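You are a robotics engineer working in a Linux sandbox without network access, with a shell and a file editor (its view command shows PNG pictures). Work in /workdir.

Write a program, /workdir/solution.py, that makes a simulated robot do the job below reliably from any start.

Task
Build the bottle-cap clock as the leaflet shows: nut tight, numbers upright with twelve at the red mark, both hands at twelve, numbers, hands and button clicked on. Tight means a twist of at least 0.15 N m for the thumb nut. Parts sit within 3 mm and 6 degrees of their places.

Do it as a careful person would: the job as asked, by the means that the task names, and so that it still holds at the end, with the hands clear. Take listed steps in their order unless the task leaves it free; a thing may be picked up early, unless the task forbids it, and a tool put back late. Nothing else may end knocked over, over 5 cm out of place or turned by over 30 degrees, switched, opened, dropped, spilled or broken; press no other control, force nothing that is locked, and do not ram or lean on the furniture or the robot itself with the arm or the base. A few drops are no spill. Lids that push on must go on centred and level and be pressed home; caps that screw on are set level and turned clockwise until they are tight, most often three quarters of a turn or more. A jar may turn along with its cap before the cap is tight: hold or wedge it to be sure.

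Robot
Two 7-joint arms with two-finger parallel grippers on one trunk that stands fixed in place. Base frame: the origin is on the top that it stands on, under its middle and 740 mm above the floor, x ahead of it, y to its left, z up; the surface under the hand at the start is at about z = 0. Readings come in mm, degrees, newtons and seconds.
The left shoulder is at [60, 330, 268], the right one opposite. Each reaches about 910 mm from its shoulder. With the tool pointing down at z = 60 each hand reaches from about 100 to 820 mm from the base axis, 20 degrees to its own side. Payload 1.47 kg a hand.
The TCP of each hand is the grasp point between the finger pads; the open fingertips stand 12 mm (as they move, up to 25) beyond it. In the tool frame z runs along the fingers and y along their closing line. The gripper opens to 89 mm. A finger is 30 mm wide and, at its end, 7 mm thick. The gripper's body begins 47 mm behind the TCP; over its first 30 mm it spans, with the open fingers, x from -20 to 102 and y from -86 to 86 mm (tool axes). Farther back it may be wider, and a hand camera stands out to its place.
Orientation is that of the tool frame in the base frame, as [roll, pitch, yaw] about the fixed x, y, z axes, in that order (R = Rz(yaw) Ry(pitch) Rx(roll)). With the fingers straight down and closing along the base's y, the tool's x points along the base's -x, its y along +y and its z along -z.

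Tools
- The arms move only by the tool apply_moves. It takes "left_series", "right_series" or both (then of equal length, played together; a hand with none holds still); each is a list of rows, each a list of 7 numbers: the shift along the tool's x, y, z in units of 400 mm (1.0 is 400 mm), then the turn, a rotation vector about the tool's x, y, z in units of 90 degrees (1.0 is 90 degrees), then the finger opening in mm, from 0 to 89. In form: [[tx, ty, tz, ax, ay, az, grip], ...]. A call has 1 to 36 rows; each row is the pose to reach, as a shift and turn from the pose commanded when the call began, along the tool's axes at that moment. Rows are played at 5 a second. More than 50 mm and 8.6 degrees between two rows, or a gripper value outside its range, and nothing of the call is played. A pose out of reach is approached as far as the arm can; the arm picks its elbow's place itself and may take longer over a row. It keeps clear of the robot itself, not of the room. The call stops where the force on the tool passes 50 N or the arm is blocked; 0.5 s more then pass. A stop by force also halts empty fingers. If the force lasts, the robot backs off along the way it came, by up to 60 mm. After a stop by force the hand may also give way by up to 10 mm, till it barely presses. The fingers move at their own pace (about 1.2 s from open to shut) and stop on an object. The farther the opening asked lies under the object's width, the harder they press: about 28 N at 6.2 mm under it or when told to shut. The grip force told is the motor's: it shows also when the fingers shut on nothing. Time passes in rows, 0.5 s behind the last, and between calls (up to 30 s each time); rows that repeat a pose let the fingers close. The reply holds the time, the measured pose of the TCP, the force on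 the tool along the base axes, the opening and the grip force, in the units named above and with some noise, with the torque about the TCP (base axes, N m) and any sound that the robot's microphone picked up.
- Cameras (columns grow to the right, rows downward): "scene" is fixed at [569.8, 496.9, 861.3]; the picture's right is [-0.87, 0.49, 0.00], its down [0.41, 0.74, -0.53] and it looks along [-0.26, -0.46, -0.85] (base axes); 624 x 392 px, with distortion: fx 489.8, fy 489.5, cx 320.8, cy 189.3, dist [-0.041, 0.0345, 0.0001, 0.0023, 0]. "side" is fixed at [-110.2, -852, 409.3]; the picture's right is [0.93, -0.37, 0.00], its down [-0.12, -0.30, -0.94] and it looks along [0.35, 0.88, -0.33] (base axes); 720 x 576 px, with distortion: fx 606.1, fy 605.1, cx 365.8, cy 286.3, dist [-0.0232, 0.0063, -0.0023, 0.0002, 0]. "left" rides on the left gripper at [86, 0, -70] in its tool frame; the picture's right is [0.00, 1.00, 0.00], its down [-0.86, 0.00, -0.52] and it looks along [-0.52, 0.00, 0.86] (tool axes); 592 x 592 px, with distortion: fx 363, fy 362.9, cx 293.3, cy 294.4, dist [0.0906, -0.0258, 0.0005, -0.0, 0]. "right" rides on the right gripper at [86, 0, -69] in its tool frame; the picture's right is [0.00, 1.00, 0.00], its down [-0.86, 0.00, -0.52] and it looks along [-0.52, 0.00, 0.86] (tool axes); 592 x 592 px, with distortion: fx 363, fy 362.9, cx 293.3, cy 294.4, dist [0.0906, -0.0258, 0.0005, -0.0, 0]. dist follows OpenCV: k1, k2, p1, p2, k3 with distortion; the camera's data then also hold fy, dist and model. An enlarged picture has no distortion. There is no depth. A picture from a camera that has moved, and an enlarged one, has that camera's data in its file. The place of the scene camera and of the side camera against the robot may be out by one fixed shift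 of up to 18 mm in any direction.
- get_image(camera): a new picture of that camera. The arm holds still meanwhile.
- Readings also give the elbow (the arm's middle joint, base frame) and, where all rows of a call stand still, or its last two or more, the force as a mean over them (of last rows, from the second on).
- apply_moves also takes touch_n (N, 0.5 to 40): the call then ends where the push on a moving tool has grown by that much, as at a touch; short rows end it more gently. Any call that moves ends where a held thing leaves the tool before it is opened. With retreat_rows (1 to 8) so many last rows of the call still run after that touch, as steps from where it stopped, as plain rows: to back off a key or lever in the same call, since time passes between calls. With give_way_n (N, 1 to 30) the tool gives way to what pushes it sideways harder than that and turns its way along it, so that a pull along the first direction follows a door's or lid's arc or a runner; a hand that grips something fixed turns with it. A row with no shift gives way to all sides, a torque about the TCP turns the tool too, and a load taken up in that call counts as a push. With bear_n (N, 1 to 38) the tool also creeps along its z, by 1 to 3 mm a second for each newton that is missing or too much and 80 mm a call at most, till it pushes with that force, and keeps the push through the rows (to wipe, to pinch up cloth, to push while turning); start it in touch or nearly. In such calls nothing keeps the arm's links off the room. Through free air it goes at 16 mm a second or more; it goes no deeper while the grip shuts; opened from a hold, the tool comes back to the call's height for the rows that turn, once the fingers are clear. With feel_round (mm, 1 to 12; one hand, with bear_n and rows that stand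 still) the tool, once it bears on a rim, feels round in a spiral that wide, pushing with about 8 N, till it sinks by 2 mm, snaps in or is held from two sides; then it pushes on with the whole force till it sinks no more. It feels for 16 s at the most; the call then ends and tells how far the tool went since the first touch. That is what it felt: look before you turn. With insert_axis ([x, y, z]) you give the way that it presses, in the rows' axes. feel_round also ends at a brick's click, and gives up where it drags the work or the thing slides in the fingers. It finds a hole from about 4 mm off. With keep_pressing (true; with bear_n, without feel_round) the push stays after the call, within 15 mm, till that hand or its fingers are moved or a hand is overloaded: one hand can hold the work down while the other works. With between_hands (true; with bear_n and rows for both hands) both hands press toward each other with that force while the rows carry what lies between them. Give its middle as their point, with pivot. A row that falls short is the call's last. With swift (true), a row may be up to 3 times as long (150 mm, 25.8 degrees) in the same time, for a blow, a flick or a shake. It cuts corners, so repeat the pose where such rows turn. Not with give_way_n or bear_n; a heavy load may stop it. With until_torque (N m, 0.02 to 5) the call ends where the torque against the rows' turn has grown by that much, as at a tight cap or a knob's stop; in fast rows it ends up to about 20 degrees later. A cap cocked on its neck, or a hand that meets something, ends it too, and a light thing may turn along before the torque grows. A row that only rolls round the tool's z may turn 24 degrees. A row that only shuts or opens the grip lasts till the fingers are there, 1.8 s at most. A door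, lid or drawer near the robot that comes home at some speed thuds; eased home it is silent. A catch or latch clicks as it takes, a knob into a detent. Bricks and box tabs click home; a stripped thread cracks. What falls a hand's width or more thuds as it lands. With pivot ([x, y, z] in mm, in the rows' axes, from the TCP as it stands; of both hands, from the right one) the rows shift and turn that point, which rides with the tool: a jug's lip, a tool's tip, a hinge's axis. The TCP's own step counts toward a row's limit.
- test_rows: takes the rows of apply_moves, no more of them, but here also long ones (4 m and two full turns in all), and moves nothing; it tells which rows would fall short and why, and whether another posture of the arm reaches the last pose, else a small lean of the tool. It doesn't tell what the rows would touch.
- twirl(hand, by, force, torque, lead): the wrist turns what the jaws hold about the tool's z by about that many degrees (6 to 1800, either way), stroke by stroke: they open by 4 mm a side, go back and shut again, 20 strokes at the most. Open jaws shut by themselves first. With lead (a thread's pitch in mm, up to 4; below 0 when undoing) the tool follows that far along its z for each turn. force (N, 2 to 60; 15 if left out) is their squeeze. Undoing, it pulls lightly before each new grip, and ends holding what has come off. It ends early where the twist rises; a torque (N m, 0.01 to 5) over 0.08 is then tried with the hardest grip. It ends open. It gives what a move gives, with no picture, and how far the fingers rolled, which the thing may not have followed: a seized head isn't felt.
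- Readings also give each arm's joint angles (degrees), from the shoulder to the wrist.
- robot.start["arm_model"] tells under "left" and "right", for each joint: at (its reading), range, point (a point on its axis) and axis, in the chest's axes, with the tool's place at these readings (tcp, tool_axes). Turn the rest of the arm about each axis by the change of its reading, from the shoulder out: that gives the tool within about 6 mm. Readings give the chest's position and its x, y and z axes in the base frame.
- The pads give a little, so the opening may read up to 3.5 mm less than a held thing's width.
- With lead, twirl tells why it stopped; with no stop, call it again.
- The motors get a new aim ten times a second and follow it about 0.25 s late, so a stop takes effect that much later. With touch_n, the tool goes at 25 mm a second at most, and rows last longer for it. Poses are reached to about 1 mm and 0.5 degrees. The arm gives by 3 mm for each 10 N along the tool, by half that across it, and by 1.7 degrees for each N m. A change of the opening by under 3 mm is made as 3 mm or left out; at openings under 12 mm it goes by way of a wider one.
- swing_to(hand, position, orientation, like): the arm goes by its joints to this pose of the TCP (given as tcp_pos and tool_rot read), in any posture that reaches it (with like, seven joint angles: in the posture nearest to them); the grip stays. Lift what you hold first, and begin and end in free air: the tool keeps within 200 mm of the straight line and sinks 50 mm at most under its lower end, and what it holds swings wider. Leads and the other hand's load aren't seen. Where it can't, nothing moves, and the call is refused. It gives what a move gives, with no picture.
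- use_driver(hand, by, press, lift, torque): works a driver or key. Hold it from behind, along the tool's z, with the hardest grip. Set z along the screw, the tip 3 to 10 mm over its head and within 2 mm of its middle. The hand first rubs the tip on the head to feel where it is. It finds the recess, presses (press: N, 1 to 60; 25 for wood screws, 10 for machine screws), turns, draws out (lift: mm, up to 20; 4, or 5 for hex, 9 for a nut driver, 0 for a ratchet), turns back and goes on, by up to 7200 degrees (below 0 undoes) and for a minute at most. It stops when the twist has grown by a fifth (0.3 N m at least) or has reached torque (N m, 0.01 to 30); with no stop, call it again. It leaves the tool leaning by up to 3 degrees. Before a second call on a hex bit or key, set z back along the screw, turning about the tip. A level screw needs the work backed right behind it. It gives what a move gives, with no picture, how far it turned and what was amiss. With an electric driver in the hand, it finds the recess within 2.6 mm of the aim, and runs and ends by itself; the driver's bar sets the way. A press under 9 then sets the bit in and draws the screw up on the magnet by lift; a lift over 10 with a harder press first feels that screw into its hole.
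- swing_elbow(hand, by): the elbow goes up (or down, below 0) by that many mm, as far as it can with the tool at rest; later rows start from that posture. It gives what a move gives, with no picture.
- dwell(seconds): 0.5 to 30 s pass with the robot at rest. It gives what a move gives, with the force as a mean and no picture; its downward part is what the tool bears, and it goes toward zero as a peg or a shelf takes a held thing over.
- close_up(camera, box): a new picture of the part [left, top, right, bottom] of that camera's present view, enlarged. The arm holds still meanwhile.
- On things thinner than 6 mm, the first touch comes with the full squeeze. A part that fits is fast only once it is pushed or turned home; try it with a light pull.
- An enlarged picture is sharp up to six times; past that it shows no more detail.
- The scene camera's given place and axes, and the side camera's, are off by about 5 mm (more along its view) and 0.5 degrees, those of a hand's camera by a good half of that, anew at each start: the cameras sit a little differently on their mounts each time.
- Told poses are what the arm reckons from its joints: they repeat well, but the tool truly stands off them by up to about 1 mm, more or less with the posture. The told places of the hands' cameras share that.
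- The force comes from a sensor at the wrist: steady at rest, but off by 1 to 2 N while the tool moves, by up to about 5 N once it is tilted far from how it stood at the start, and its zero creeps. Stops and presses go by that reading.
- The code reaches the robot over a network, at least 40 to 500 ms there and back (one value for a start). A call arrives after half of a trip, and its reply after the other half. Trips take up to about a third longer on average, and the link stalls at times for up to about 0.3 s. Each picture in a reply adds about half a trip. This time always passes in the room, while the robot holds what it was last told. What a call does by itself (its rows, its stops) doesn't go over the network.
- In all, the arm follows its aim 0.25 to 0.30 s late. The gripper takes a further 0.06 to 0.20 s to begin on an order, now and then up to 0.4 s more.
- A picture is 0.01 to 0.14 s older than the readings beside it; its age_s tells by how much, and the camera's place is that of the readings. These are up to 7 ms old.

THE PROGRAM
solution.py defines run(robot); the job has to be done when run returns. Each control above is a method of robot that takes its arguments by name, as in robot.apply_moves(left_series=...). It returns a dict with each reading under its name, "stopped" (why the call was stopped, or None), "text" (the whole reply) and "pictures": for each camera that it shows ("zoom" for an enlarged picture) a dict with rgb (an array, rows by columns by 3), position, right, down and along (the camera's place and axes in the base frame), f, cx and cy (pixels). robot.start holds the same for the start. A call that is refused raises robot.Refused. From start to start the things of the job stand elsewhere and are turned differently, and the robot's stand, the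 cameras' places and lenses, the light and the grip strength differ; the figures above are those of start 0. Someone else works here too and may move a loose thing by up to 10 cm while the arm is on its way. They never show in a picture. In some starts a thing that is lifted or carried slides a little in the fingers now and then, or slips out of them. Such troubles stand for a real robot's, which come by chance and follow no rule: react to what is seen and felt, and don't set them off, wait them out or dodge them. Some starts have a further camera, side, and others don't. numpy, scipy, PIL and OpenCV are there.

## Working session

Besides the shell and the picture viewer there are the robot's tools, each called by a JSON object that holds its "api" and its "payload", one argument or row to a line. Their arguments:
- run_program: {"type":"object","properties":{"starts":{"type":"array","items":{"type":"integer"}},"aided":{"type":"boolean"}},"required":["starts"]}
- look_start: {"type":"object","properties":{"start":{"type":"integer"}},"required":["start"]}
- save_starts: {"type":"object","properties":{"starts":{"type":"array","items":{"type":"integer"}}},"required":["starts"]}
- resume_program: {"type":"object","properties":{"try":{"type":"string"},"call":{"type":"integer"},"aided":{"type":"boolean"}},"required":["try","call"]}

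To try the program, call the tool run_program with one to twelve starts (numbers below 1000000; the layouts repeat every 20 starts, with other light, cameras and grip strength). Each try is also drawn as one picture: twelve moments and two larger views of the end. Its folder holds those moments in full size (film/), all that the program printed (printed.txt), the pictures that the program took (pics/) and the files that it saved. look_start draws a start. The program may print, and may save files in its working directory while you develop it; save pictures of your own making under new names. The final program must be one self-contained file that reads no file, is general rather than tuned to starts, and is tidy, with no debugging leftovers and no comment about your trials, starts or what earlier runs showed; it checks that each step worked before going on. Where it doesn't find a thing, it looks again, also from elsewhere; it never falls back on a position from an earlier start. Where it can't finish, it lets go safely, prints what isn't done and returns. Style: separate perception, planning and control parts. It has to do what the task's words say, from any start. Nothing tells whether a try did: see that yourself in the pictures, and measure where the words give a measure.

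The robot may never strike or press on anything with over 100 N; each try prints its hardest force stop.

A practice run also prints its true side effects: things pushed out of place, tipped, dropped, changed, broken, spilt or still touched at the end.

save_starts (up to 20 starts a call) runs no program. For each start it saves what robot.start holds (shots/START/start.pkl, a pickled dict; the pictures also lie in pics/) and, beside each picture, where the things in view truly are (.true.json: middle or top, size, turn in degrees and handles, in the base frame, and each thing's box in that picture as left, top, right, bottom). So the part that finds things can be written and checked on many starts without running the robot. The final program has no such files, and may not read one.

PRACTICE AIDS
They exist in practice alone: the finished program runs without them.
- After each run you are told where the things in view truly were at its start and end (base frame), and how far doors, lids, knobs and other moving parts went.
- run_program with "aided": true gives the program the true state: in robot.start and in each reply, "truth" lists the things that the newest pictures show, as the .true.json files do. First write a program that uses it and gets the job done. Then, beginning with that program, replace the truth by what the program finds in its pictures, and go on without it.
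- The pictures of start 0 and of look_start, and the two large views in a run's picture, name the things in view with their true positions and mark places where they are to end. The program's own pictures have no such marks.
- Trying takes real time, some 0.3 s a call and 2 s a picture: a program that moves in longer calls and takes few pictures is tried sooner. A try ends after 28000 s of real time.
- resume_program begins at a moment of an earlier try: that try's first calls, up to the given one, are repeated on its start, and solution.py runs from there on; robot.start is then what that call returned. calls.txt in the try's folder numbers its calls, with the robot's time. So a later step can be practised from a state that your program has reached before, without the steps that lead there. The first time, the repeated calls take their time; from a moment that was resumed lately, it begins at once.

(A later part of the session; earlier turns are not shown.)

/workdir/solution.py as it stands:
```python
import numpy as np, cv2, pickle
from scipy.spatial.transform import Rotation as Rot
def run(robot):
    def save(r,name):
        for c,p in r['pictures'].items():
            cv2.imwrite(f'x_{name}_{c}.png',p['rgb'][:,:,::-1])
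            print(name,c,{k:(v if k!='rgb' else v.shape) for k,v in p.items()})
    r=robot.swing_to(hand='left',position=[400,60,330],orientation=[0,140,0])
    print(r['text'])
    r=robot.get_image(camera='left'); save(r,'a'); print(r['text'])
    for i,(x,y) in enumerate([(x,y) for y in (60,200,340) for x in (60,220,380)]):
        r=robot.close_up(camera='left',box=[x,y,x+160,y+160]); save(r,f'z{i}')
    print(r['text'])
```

{"api": "run_program", "payload": {
  "starts": [0],
  "aided": true
}}

```text
start 0: the program ran to its end; ended at 6 s after 11 calls; force stops 0; side effects: none; picture: runs/002_start0/film.png
truly, at the start (base frame, mm): clock movement middle [99.0, 153.0, 29.0], turned -100.0 degrees; clock face board middle [394.0, 296.0, 42.0], turned -98.0 degrees; steel washer middle [445.0, -140.0, 21.0], turned -90.0 degrees; number cap middle [184.0, -187.0, 26.0], turned -58.0 degrees; number cap middle [202.0, -236.0, 26.0], turned -95.0 degrees; number cap middle [220.0, -285.0, 26.0], turned -65.0 degrees; number cap middle [239.0, -334.0, 26.0], turned -40.0 degrees; number cap middle [233.0, -169.0, 26.0], turned -80.0 degrees; number cap middle [251.0, -218.0, 26.0], turned -52.0 degrees; number cap middle [269.0, -267.0, 26.0], turned -102.0 degrees; number cap middle [287.0, -316.0, 26.0], turned -62.0 degrees; number cap middle [281.0, -151.0, 26.0], turned -85.0 degrees; number cap middle [300.0, -200.0, 26.0], turned -46.0 degrees; number cap middle [318.0, -249.0, 26.0], turned -76.0 degrees; number cap middle [336.0, -297.0, 26.0], turned -35.0 degrees; thumb nut middle [525.0, -51.0, 5.0], turned -140.0 degrees
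truly, at the end (base frame, mm): clock movement middle [99.0, 153.0, 29.0], turned -100.0 degrees; clock face board middle [394.0, 296.0, 42.0], turned -98.0 degrees; steel washer middle [445.0, -140.0, 21.0], turned -90.0 degrees; number cap middle [184.0, -187.0, 26.0], turned -58.0 degrees; number cap middle [202.0, -236.0, 26.0], turned -95.0 degrees; number cap middle [220.0, -285.0, 26.0], turned -65.0 degrees; number cap middle [239.0, -334.0, 26.0], turned -40.0 degrees; number cap middle [233.0, -169.0, 26.0], turned -80.0 degrees; number cap middle [251.0, -218.0, 26.0], turned -52.0 degrees; number cap middle [269.0, -267.0, 26.0], turned -102.0 degrees; number cap middle [287.0, -316.0, 26.0], turned -62.0 degrees; number cap middle [281.0, -151.0, 26.0], turned -85.0 degrees; number cap middle [300.0, -200.0, 26.0], turned -46.0 degrees; number cap middle [318.0, -249.0, 26.0], turned -76.0 degrees; number cap middle [336.0, -297.0, 26.0], turned -35.0 degrees; thumb nut middle [525.0, -51.0, 5.0], turned -140.0 degrees
)}
taken
z0 zoom {'position': array([289.2,  59.4, 328.8]), 'right': array([-0.0015,  1.    ,  0.0014]), 'down': array([ 3.228e-01, -8.000e-04,  9.465e-01]), 'along': array([ 0.9465,  0.0018, -0.3228]), 'f': 1387.8, 'cx': 863.0, 'cy': 867.6, 'age_s': 0.033, 'rgb': (592, 592, 3)}
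z1 zoom {'position': array([289.3,  59.3, 328.8]), 'right': array([-0.0015,  1.    ,  0.0014]), 'down': array([ 3.228e-01, -9.000e-04,  9.464e-01]), 'along': array([ 0.9464,  0.0018, -0.3228]), 'f': 1353.6, 'cx': 271.4, 'cy': 857.7, 'age_s': 0.017, 'rgb': (592, 592, 3)}
z2 zoom {'position': array([289.3,  59.3, 328.8]), 'right': array([-0.0015,  1.    ,  0.0015]), 'down': array([ 3.228e-01, -9.000e-04,  9.464e-01]), 'along': array([ 0.9464,  0.0018, -0.3228]), 'f': 1387.8, 'cx': -319.3, 'cy': 866.7, 'age_s': 0.042, 'rgb': (592, 592, 3)}
z3 zoom {'position': array([289.2,  59.3, 328.8]), 'right': array([-0.0015,  1.    ,  0.0015]), 'down': array([ 3.228e-01, -9.000e-04,  9.464e-01]), 'along': array([ 0.9464,  0.0018, -0.3228]), 'f': 1353.6, 'cx': 853.2, 'cy': 349.0, 'age_s': 0.037, 'rgb': (592, 592, 3)}
z4 zoom {'position': array([289.2,  59.3, 328.8]), 'right': array([-0.0015,  1.    ,  0.0014]), 'down': array([ 3.228e-01, -9.000e-04,  9.464e-01]), 'along': array([ 0.9464,  0.0018, -0.3228]), 'f': 1349.0, 'cx': 271.4, 'cy': 348.9, 'age_s': 0.032, 'rgb': (592, 592, 3)}
z5 zoom {'position': array([289.2,  59.3, 328.8]), 'right': array([-0.0015,  1.    ,  0.0015]), 'down': array([ 3.228e-01, -9.000e-04,  9.464e-01]), 'along': array([ 0.9464,  0.0018, -0.3228]), 'f': 1355.6, 'cx': -309.7, 'cy': 348.9, 'age_s': 0.036, 'rgb': (592, 592, 3)}
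z6 zoom {'position': array([289.2,  59.3, 328.8]), 'right': array([-0.0015,  1.    ,  0.0015]), 'down': array([ 3.228e-01, -9.000e-04,  9.464e-01]), 'along': array([ 0.9464,  0.0018, -0.3228]), 'f': 1379.5, 'cx': 860.7, 'cy': -167.7, 'age_s': 0.041, 'rgb': (592, 592, 3)}
z7 zoom {'position': array([289.2,  59.3, 328.8]), 'right': array([-0.0015,  1.    ,  0.0015]), 'down': array([ 3.228e-01, -9.000e-04,  9.464e-01]), 'along': array([ 0.9464,  0.0018, -0.3228]), 'f': 1350.3, 'cx': 271.3, 'cy': -161.1, 'age_s': 0.046, 'rgb': (592, 592, 3)}
z8 zoom {'position': array([289.2,  59.3, 328.8]), 'right': array([-0.0015,  1.    ,  0.0015]), 'down': array([ 3.228e-01, -9.000e-04,  9.464e-01]), 'along': array([ 0.9464,  0.0018, -0.3228]), 'f': 1379.5, 'cx': -316.9, 'cy': -167.1, 'age_s': 0.017, 'rgb': (592, 592, 3)}
3.80 times; it has an f, cx and cy of its own
```

```bash
cd /workdir; ls -R runs | head -80; cat runs/002_start0/calls.txt; head -c 3500 runs/002_start0/printed.txt
```

```text
runs:
002_start0

runs/002_start0:
calls.txt
film
film.png
pics
printed.txt
solution.py
x_a_left.png
x_z0_zoom.png
x_z1_zoom.png
x_z2_zoom.png
x_z3_zoom.png
x_z4_zoom.png
x_z5_zoom.png
x_z6_zoom.png
x_z7_zoom.png
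x_z8_zoom.png

runs/002_start0/film:
00_0s.png
01_0s.png
02_0s.png
03_5s.png
04_5s.png
05_5s.png
06_5s.png
07_5s.png
08_5s.png
09_6s.png
10_6s.png
11_6s.png

runs/002_start0/pics:
000_left.json
000_left.png
000_right.json
000_right.png
000_scene.json
000_scene.png
000_side.json
000_side.png
002_left.json
002_left.png
003_zoom.json
003_zoom.png
004_zoom.json
004_zoom.png
005_zoom.json
005_zoom.png
006_zoom.json
006_zoom.png
007_zoom.json
007_zoom.png
008_zoom.json
008_zoom.png
009_zoom.json
009_zoom.png
010_zoom.json
010_zoom.png
012_zoom.json
012_zoom.png
1 1.9 s swing_to
2 2.1 s get_image
3 2.5 s close_up
4 2.9 s close_up
5 3.2 s close_up
6 3.6 s close_up
7 4.0 s close_up
8 4.3 s close_up
9 4.7 s close_up
10 5.1 s close_up
11 5.4 s close_up
time_s: 1.9
left_tcp_pos: [399.3, 59.9, 330.1]
left_tool_rot: [179.9, 40.0, 179.9]
left_contact_force: [0.2, -0.3, 0.0]
left_torque: [0.04, 0.03, 0.04]
left_gripper_width: 88.8
left_finger_force: 0.1
left_joint angles: [52.5, -28.0, -1.6, 138.4, -41.8, 50.0, -107.1]
left_elbow: [4.9, 402.8, 551.0]
right_tcp_pos: [357.7, -360.1, 317.1]
right_tool_rot: [-180.0, 0.0, -180.0]
right_contact_force: [0.0, 0.2, 0.0]
right_torque: [-0.03, 0.0, 0.0]
right_gripper_width: 88.8
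right_finger_force: 0.0
right_joint angles: [-53.6, -44.6, 32.5, 132.5, 22.2, 87.5, 149.7]
right_elbow: [-21.1, -173.0, 507.9]
chest position: [-0.1, 0.1, 268.0]
chest axes: [[1.0, 0.0001, 0.0], [-0.0001, 1.0, 0.0], [0.0, 0.0, 1.0]]
a left {'position': array([289.1,  59.4, 328.7]), 'right': array([-0.001 ,  1.    ,  0.0012]), 'down': array([ 3.223e-01, -8.000e-04,  9.466e-01]), 'along': array([ 0.9466,  0.0014, -0.3223]), 'f': 363.0, 'cx': 293.3, 'cy': 294.4, 'fy': 362.9, 'dist': array([ 0.0906, -0.0258,  0.0005, -0.    ,  0.    ]), 'model': 'radial', 'age_s': 0.028, 'rgb': (592, 592, 3)}
taken
z0 zoom {'position': array([289.2,  59.4, 328.8]), 'right': array([-0.0015,  1.    ,  0.0014]), 'down': array([ 3.228e-01, -8.000e-04,  9.465e-01]), 'along': array([ 0.9465,  0.0018, -0.3228]), 'f': 1387.8, 'cx': 863.0, 'cy': 867.6, 'age_s': 0.033, 'rgb': (592, 592, 3)}
z1 zoom {'position': array([289.3,  59.3, 328.8]), 'right': array([-0.0015,  1.    ,  0.0014]), 'down': array([ 3.228e-01, -9.000e-04,  9.464e-01]), 'along': array([ 0.9464,  0.0018, -0.3228]), 'f': 1353.6, 'cx': 271.4, 'cy': 857.7, 'age_s': 0.017, 'rgb': (592, 592, 3)}
z2 zoom {'position': array([289.3,  59.3, 328.8]), 'right': array([-0.0015,  1.    ,  0.0015]), 'down': array([ 3.228e-01, -9.000e-04,  9.464e-01]), 'along': array([ 0.9464,  0.0018, -0.3228]), 'f': 1387.8, 'cx': -319.3, 'cy': 866.7, 'age_s': 0.042, 'rgb': (592, 592, 3)}
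z3 zoom {'position': array([289.2,  59.3, 328.8]), 'right': array([-0.0015,  1.    ,  0.0015]), 'down': array([ 3.228e-01, -9.000e-04,  9.464e-01]), 'along': array([ 0.9464,  0.0018, -0.3228]), 'f': 1353.6, 'cx': 853.2, 'cy': 349.0, 'age_s': 0.037, 'rgb': (592, 592, 3)}
z4 zoom {'position': array([289.2,  59.3, 328.8]), 'right': array([-0.0015,  1.    ,  0.0014]), 'down': array([ 3.228e-01, -9.000e-04,  9.464e-01]), 'along': array([ 0.9464,  0.0018, -0.3228]), 'f': 1349.0, 'cx': 271.4, 'cy': 348.9, 'age_s': 0.032, 'rgb': (592, 592, 3)}
z5 zoom {'position': array([289.2,  59.3, 328.8]), 'right': array([-0.0015,  1.    ,  0.0015]), 'down': array([ 3.228e-01, -9.000e-04,  9.464e-01]), 'along': array([ 0.9464,  0.0018, -0.3228]), 'f': 1355.6, 'cx': -309.7, 'cy': 348.9, 'age_s': 0.036, 'rgb': (592, 592, 3)}
z6 zoom {'position': array([289.2,  59.3, 328.8]), 'right': array([-0.0015,  1.    ,  0.0015]), 'down': array([ 3.228e-01, -9.000e-04,  9.464e-01]), 'along': array([ 0.9464,  0.0018, -0.3228]), 'f': 1379.5, 'cx': 860.7, 'cy': -167.7, 'age_s': 0.041, 'rgb': (592, 592, 3)}
z7 zoom {'position': array([289.2,  59.3, 328.8]), 'right': array([-0.0015,  1.    ,  0.0015]), 'down': array([ 3.228e-01, -9.000e-04,  9.464e-01]), 'along': array([ 0.9464,  0.0018, -0.3228]), 'f': 1350.3, 'cx': 271.3, 'cy': -161.1, 'age_s': 0.046, 'rgb': (592, 592, 3)}
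z8 zoom {'position': array([289.2,  59.3, 328.8]), 'right': array([-0.0015,  1.    ,  0.0015]), 'down': array([ 3.228e-01, -9.000e-04,  9.464e-01]), 'along': array([ 0.9464,  0.0018, -0.3228]), 'f': 1379.5, 'cx': -316.9, 'cy': -167.1, 'age_s': 0.017, 'rgb'
```

View /workdir/runs/002_start0/film.png

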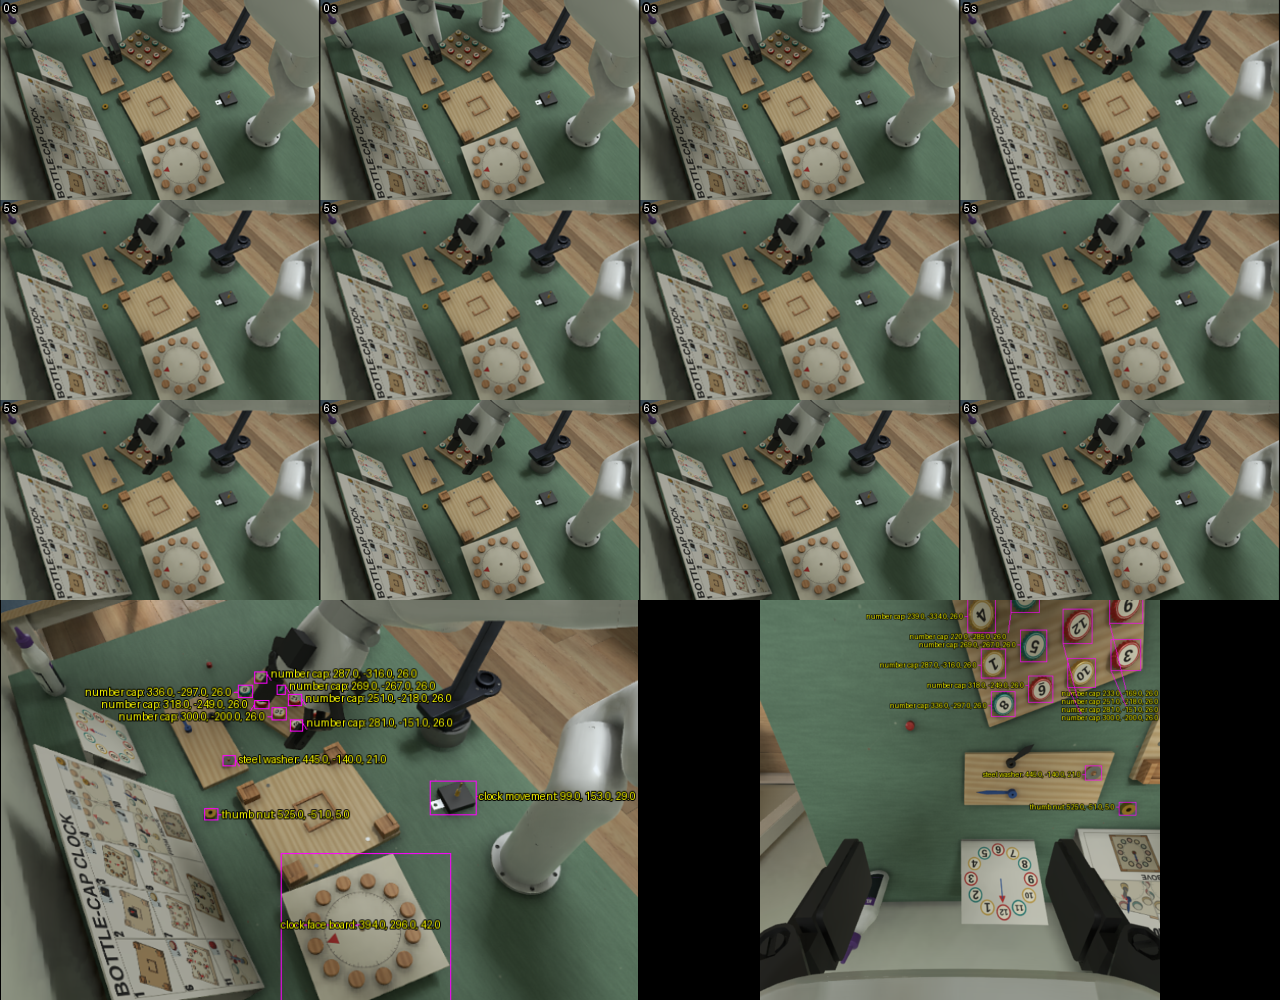

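```bash
cd /workdir; python3 -c "
import cv2,numpy as np
d='runs/002_start0/'
ims=[cv2.imread(d+f'x_z{i}_zoom.png') for i in range(9)]
m=np.vstack([np.hstack(ims[0:3])[:520],np.hstack(ims[3:6])[:520],np.hstack(ims[6:9])])
m=cv2.rotate(m,cv2.ROTATE_180)
m=np.clip(m.astype(float)*1.4,0,255).astype(np.uint8)
cv2.imwrite('tmp/leaf.png',m)
"
```

```text
(no output)
```

View /workdir/tmp/leaf.png

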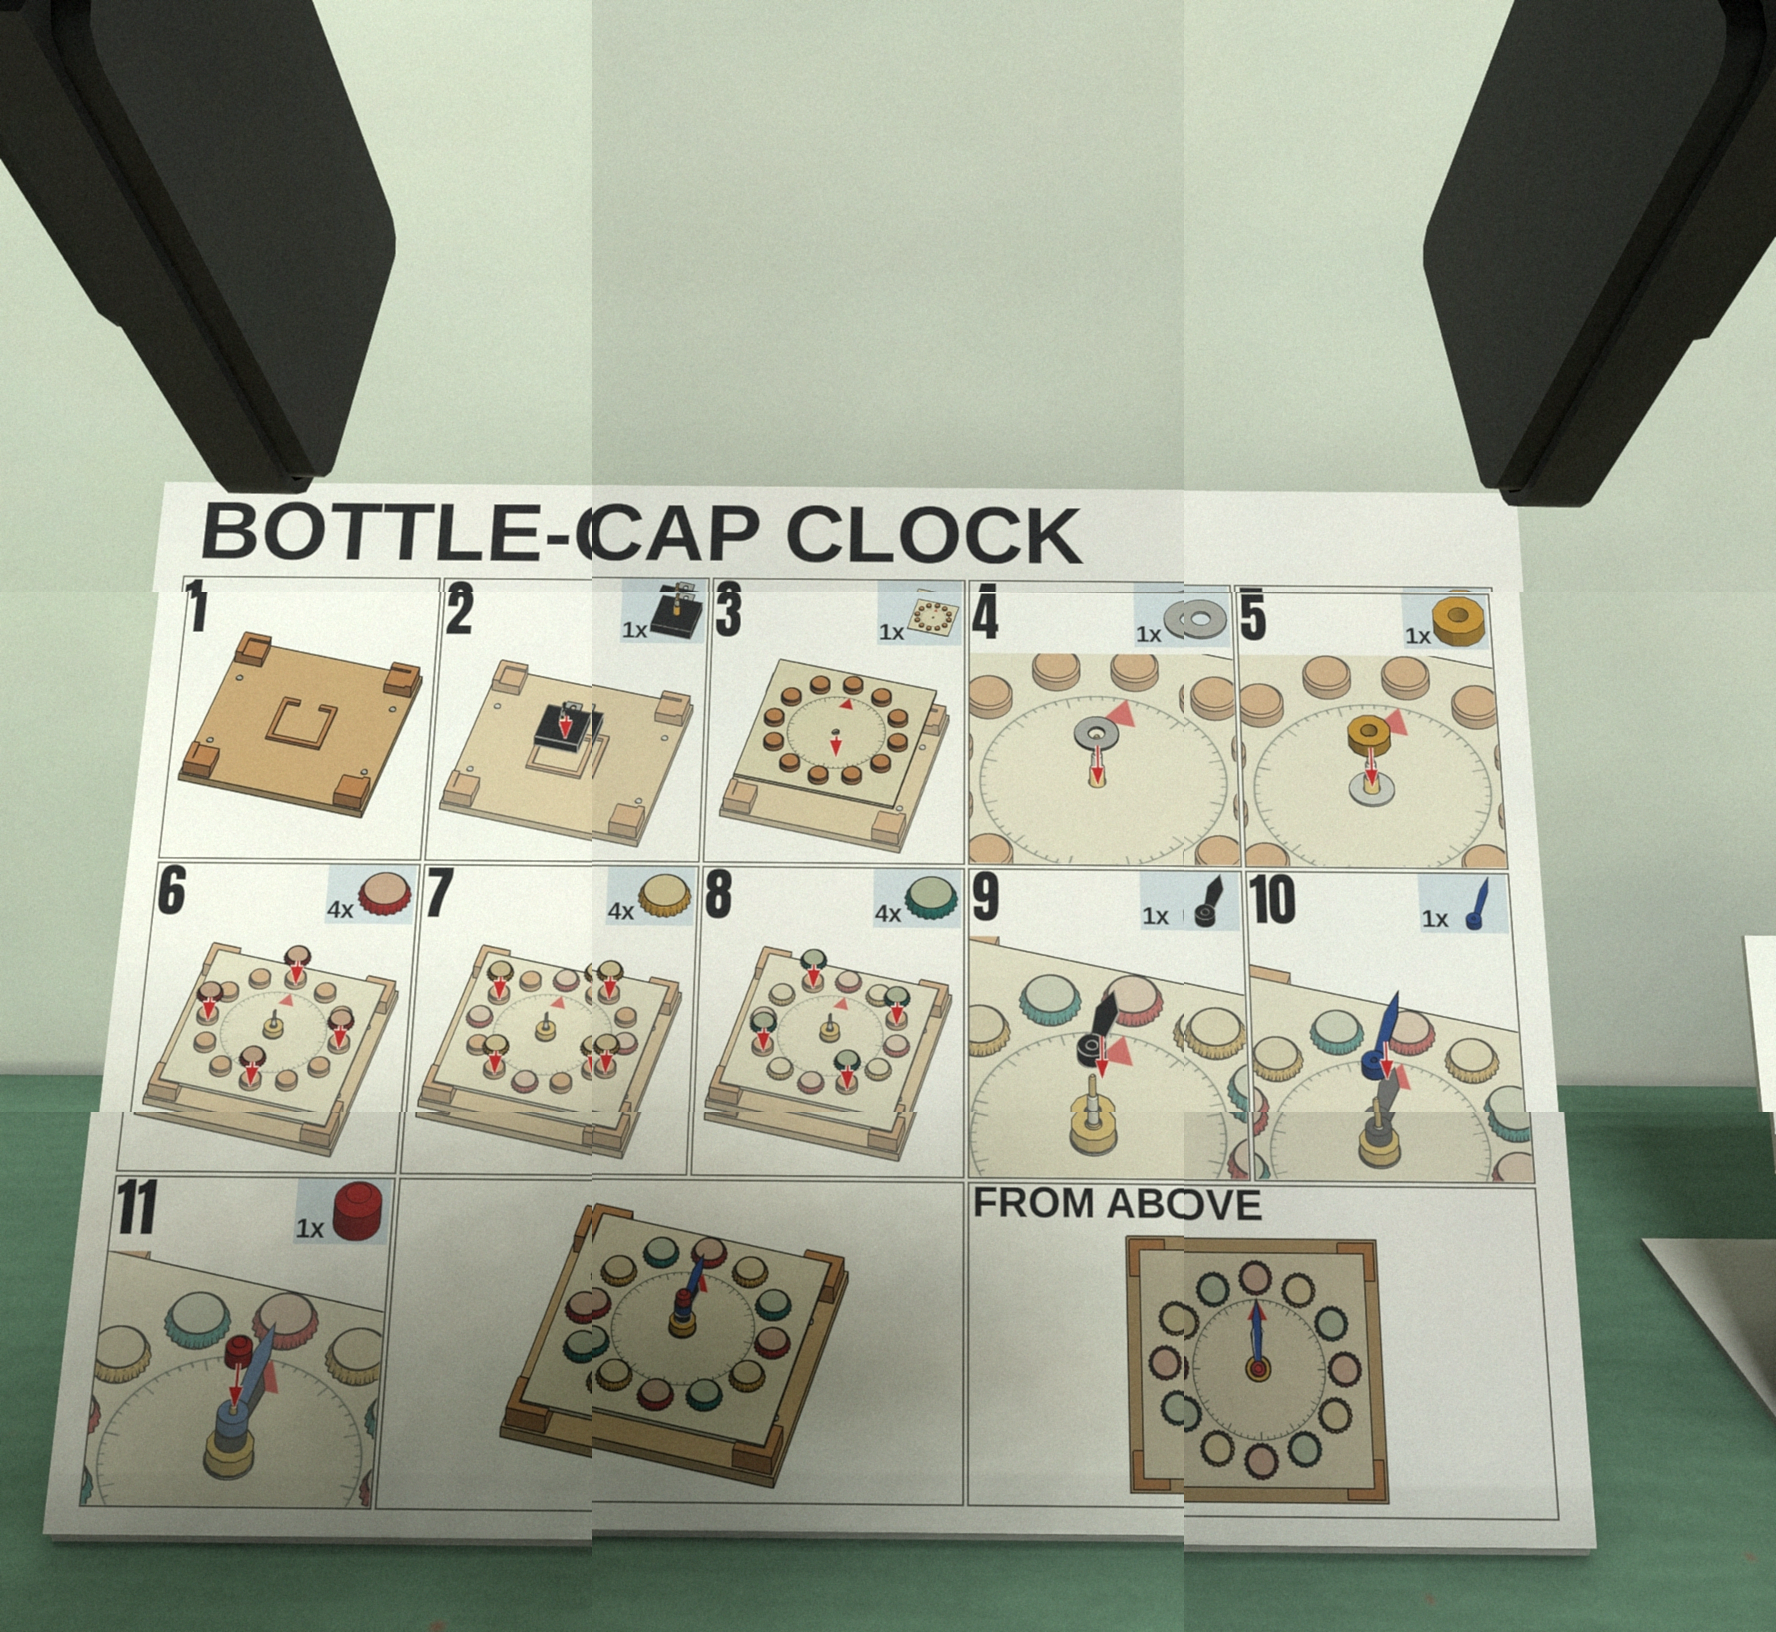

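```bash
mkdir -p /workdir/dev; cd /workdir; cat > dev/base.py <<'EOF'
import numpy as np, cv2, pickle, math
from scipy.spatial.transform import Rotation as Rot
def Rz(d): return Rot.from_euler('z',d,degrees=True).as_matrix()
def Ry(d): return Rot.from_euler('y',d,degrees=True).as_matrix()
DOWN=np.diag([1.,-1,-1])
def ori(yaw,tilt=0): return Rz(yaw)@DOWN@Ry(tilt)
CAMP=np.array([86,0,-69.5]); CAMA=np.array([-0.518,0,0.855])
class A:
    def __init__(s,robot,side):
        s.r=robot; s.side=side; s.take(robot.start); s.g=88
    def take(s,r):
        s.last=r
        if s.side+'_tcp_pos' in r:
            s.p=np.array(r[s.side+'_tcp_pos']); s.R=Rot.from_euler('xyz',r[s.side+'_tool_rot'],degrees=True).as_matrix()
            s.q=r[s.side+'_joint angles']; s.w=r[s.side+'_gripper_width']; s.F=np.array(r[s.side+'_contact_force']); s.T=np.array(r[s.side+'_torque'])
        return r
    def rows(s,p,R,step=40,g=None,hold=0):
        if g is not None: s.g=g
        R=s.R if R is None else R
        d=s.R.T@(np.array(p,float)-s.p); w=Rot.from_matrix(s.R.T@R).as_rotvec(degrees=True)
        n=max(1,math.ceil(max(np.linalg.norm(d)/step,np.linalg.norm(w)/8)))
        rows=[[*(d*k/n/400),*(w*k/n/90),s.g] for k in range(1,n+1)]
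        return [[float(x) for x in r] for r in rows+[rows[-1]]*hold]
    def move(s,p,R=None,step=40,g=None,hold=0,**kw):
        return s.take(s.r.apply_moves(**{s.side+'_series':s.rows(p,R,step,g,hold)},**kw))
    def swing(s,p,R,**kw):
        return s.take(s.r.swing_to(hand=s.side,position=[float(x) for x in p],orientation=[float(x) for x in Rot.from_matrix(R).as_euler('xyz',degrees=True)],**kw))
    def viewpose(s,target,dist,yaw,tilt):
        R=ori(yaw,tilt); return np.array(target)-R@(CAMP+CAMA*dist),R
    def zoom(s,target,size,name):
        c=s.p+s.R@CAMP; al=s.R@CAMA; ri=s.R[:,1]; do=np.cross(al,ri)
        v=np.array(target)-c; z=v@al; u=293.3+363*(v@ri)/z; w=294.4+363*(v@do)/z; h=max(49.5,363*size/2/z)
        h=min(h,295); u=np.clip(u,h,592-h); w=np.clip(w,h,592-h)
        r=s.r.close_up(camera=s.side,box=[float(u-h),float(w-h),float(u+h),float(w+h)])
        s.store(r,'zoom',name); return r
    def pic(s,name):
        r=s.r.get_image(camera=s.side); s.store(r,s.side,name); return r
    def store(s,r,c,name):
        p=dict(r['pictures'][c]); p['tcp']=s.p; p['R']=s.R; p['truth']=r.get('truth')
        pickle.dump(p,open(f'x_{name}.pkl','wb'))
    def say(s,t=''):
        print(t,s.p.round(1),Rot.from_matrix(s.R).as_euler('xyz',degrees=True).round(1),'w',s.w,'F',s.F,'T',s.T,'q',s.q,'|',s.last['stopped'],'|',[l for l in s.last['text'].split('\n') if not l.startswith(('left_','right_','chest','time_s'))])
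def truth(r,name):
    T=r['truth']
    if isinstance(T,dict): T=T.get('things',T)
    return [t for t in T if t['name']==name]
EOF
cat > dev/e1.py <<'EOF'
def run(robot):
    L=A(robot,'left'); R=A(robot,'right')
    def tour(a,name,t,size,views):
        for i,(dist,yaw,tilt) in enumerate(views):
            p,Q=a.viewpose(t,dist,yaw,tilt)
            try: a.swing(p,Q)
            except robot.Refused as e: print(name,i,'refused',e); continue
            a.r.dwell(seconds=0.5); a.take(a.r.dwell(seconds=0.5))
            a.zoom(t,size,f'{name}{i}')
    tour(L,'board',[394,296,41],260,[(330,180,31),(330,180,-20),(330,90,-35)])
    tour(L,'boardc',[394,296,41],60,[(250,90,31)])
    tour(L,'mov',[99,153,25],100,[(250,0,31),(250,0,-20),(250,-60,-25)])
    tour(L,'jig',[340,50,15],300,[(330,0,31),(330,180,-15),(330,90,-15)])
    tour(L,'pocket',[340,50,15],100,[(250,90,31),(250,90,-15)])
    L.swing([350,350,300],ori(90))
    tour(R,'tray',[260,-242,26],260,[(300,180,31),(300,0,-10)])
    tour(R,'cap',[336,-297,26],50,[(200,0,31),(200,-90,-30)])
    tour(R,'strip',[450,-240,10],280,[(300,180,31),(300,180,-10)])
    tour(R,'washer',[445,-140,18],45,[(200,180,31),(200,180,-30)])
    tour(R,'nut',[525,-51,5],45,[(200,180,31),(200,180,-20)])
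    tour(R,'hour',[420,-270,15],70,[(200,180,31),(200,180,-25),(200,-90,-25)])
    tour(R,'minute',[480,-290,15],90,[(200,180,31),(200,180,-25)])
    tour(R,'button',[370,-430,5],45,[(200,180,31),(200,180,-25)])
EOF
cat dev/base.py dev/e1.py > solution.py
cat > dev/sheet.py <<'EOF'
import sys,pickle,cv2,numpy as np
def sheet(d,names,out,cols=3,size=None,gain=1.0):
    ims=[]
    for n in names:
        try: im=pickle.load(open(f'{d}/x_{n}.pkl','rb'))['rgb'][:,:,::-1].copy()
        except FileNotFoundError: continue
        im=cv2.resize(im,(size or 592,size or 592),interpolation=cv2.INTER_AREA)
        im=np.clip(im*float(gain),0,255).astype(np.uint8)
        cv2.putText(im,n,(5,20),0,0.6,(0,255,255),1); ims.append(im)
    while len(ims)%cols: ims.append(np.zeros_like(ims[0]))
    cv2.imwrite(out,np.vstack([np.hstack(ims[i:i+cols]) for i in range(0,len(ims),cols)]))
if __name__=='__main__':
    sheet(sys.argv[1],sys.argv[4:],'/workdir/tmp/s.png',int(sys.argv[2]),int(sys.argv[3]),1.25)
EOF
```

```text
(no output)
```

{"api": "run_program", "payload": {
  "starts": [0],
  "aided": true
}}

```text
start 0: the program ran to its end; ended at 165 s after 114 calls; force stops 0; side effects: none; picture: runs/003_start0/film.png
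truly, at the start (base frame, mm): clock movement middle [99.0, 153.0, 29.0], turned -100.0 degrees; clock face board middle [394.0, 296.0, 42.0], turned -98.0 degrees; steel washer middle [445.0, -140.0, 21.0], turned -90.0 degrees; number cap middle [184.0, -187.0, 26.0], turned -58.0 degrees; number cap middle [202.0, -236.0, 26.0], turned -95.0 degrees; number cap middle [220.0, -285.0, 26.0], turned -65.0 degrees; number cap middle [239.0, -334.0, 26.0], turned -40.0 degrees; number cap middle [233.0, -169.0, 26.0], turned -80.0 degrees; number cap middle [251.0, -218.0, 26.0], turned -52.0 degrees; number cap middle [269.0, -267.0, 26.0], turned -102.0 degrees; number cap middle [287.0, -316.0, 26.0], turned -62.0 degrees; number cap middle [281.0, -151.0, 26.0], turned -85.0 degrees; number cap middle [300.0, -200.0, 26.0], turned -46.0 degrees; number cap middle [318.0, -249.0, 26.0], turned -76.0 degrees; number cap middle [336.0, -297.0, 26.0], turned -35.0 degrees; thumb nut middle [525.0, -51.0, 5.0], turned -140.0 degrees
truly, at the end (base frame, mm): clock movement middle [99.0, 153.0, 29.0], turned -100.0 degrees; clock face board middle [394.0, 296.0, 42.0], turned -98.0 degrees; steel washer middle [445.0, -140.0, 21.0], turned -90.0 degrees; number cap middle [184.0, -187.0, 26.0], turned -58.0 degrees; number cap middle [202.0, -236.0, 26.0], turned -95.0 degrees; number cap middle [220.0, -285.0, 26.0], turned -65.0 degrees; number cap middle [239.0, -334.0, 26.0], turned -40.0 degrees; number cap middle [233.0, -169.0, 26.0], turned -80.0 degrees; number cap middle [251.0, -218.0, 26.0], turned -52.0 degrees; number cap middle [269.0, -267.0, 26.0], turned -102.0 degrees; number cap middle [287.0, -316.0, 26.0], turned -62.0 degrees; number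 cap middle [281.0, -151.0, 26.0], turned -85.0 degrees; number cap middle [300.0, -200.0, 26.0], turned -46.0 degrees; number cap middle [318.0, -249.0, 26.0], turned -76.0 degrees; number cap middle [336.0, -297.0, 26.0], turned -35.0 degrees; thumb nut middle [525.0, -51.0, 5.0], turned -140.0 degrees
board 1 refused it found no way there; nothing moved
```

```bash
cd /workdir; d=$(ls -d runs/* | tail -1); echo $d; python3 dev/sheet.py $d 3 592 board0 board1 board2 boardc0 mov0 mov1 mov2 pocket0 pocket1
```

```text
runs/003_start0
```

View /workdir/tmp/s.png

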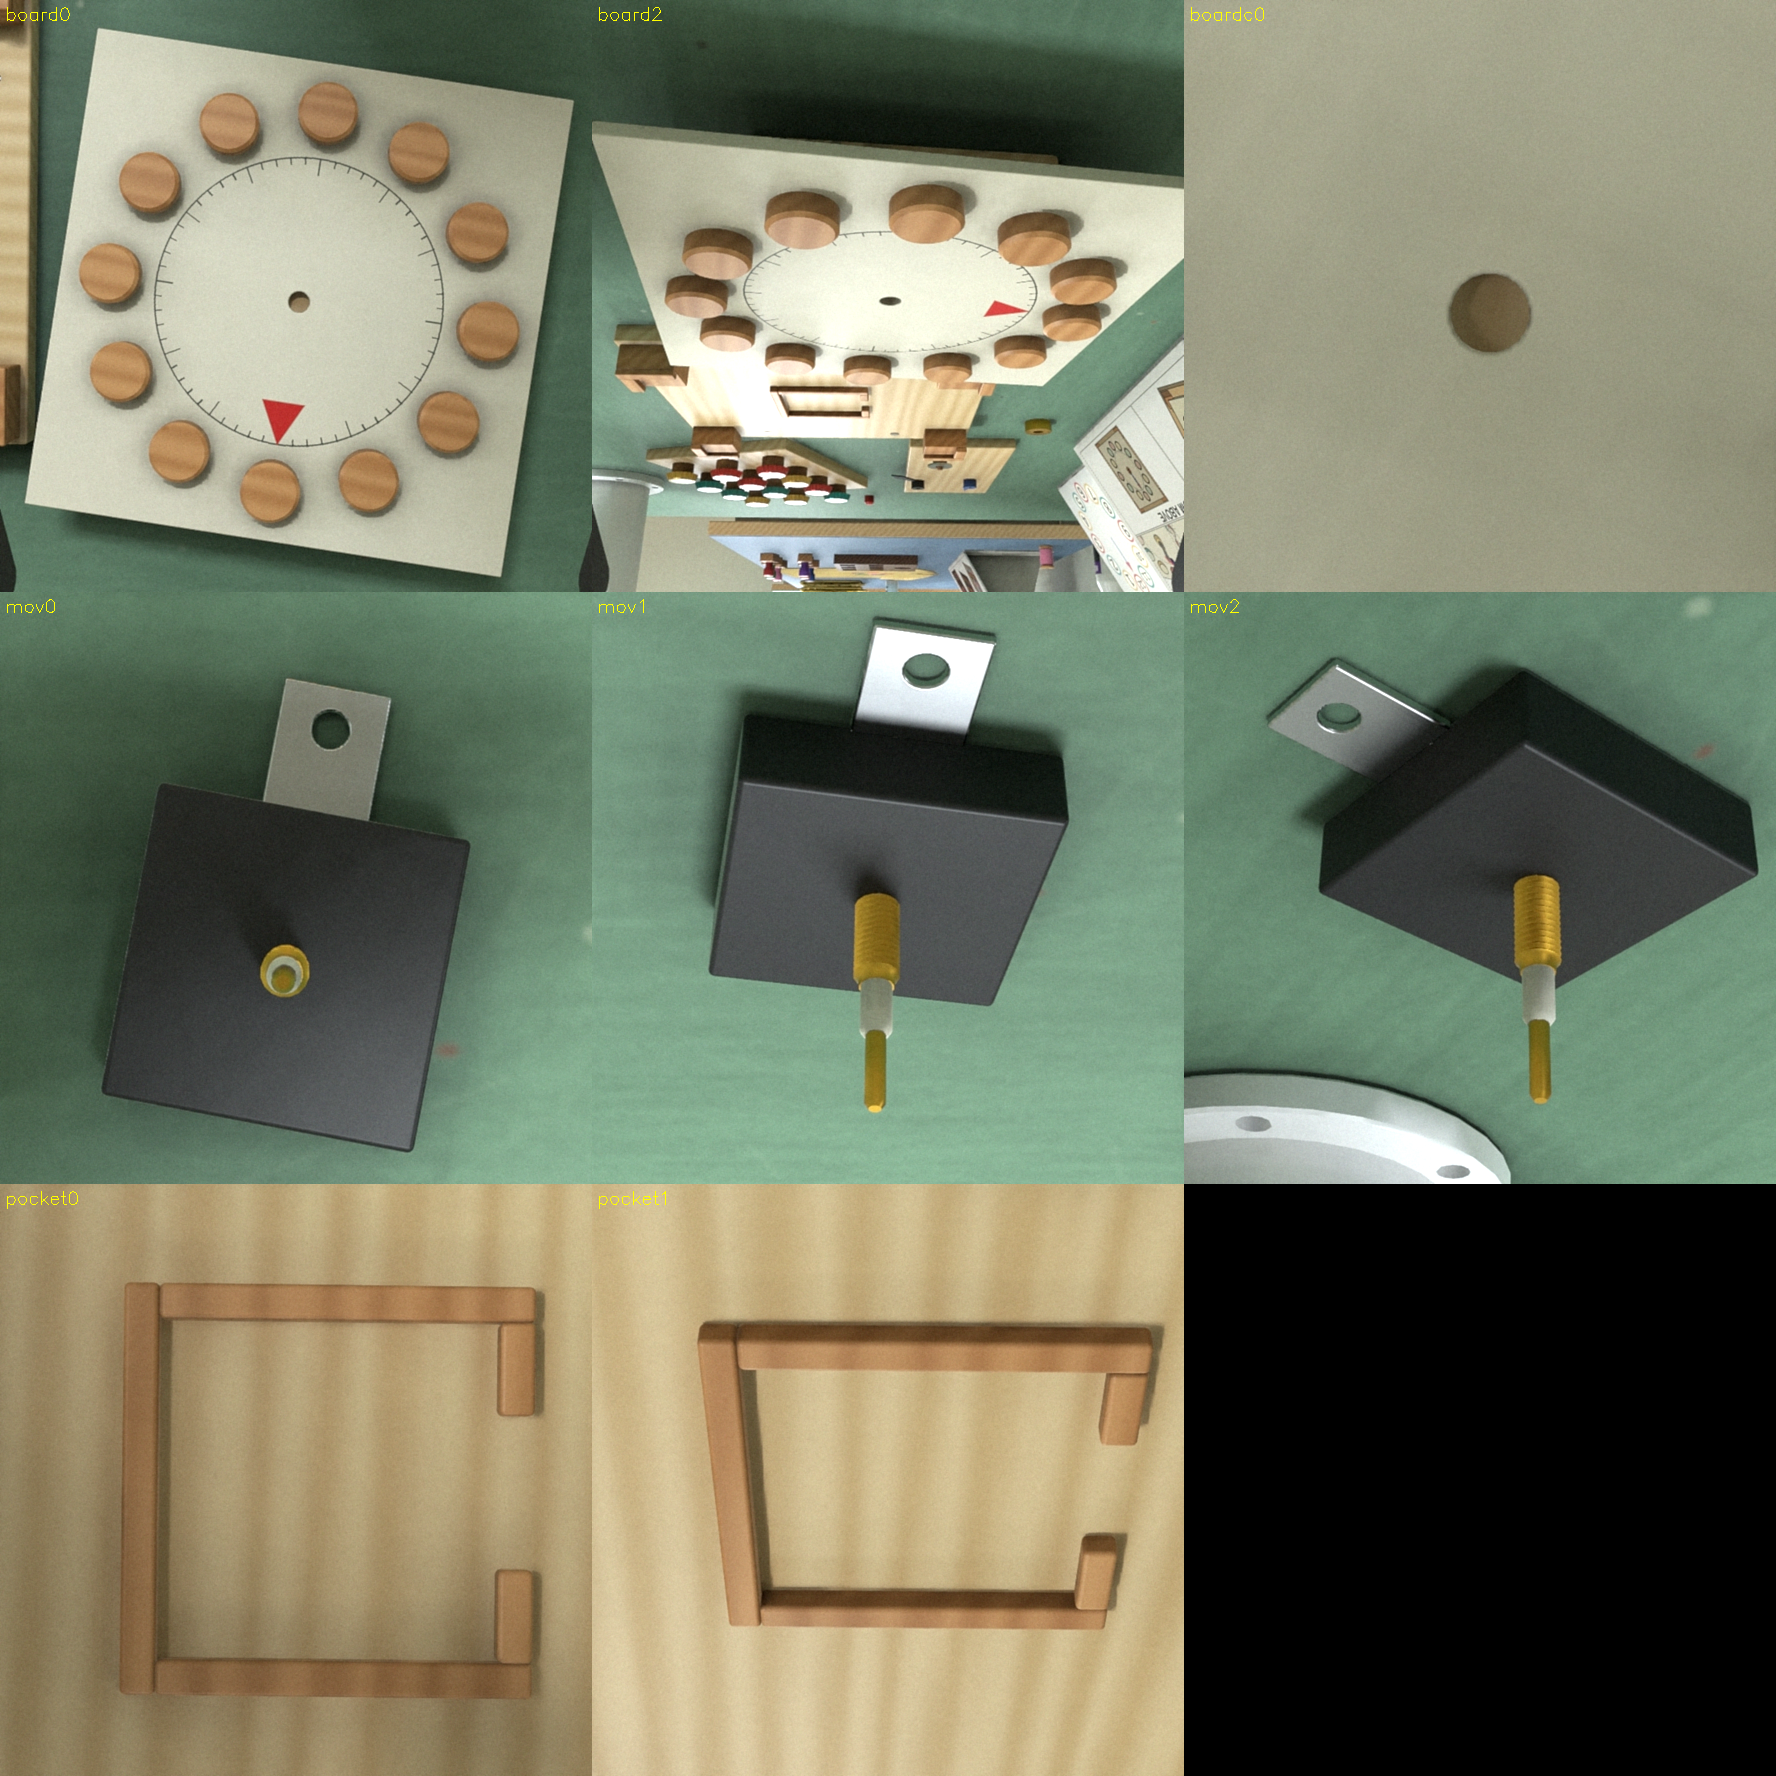

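```bash
cd /workdir; d=runs/003_start0; python3 dev/sheet.py $d 3 592 jig0 jig1 jig2 tray0 tray1 cap0 cap1 strip0 strip1; cp tmp/s.png tmp/s1.png;  python3 dev/sheet.py $d 4 440 washer0 washer1 nut0 nut1 hour0 hour1 hour2 minute0 minute1 button0 button1
```

```text
(no output)
```

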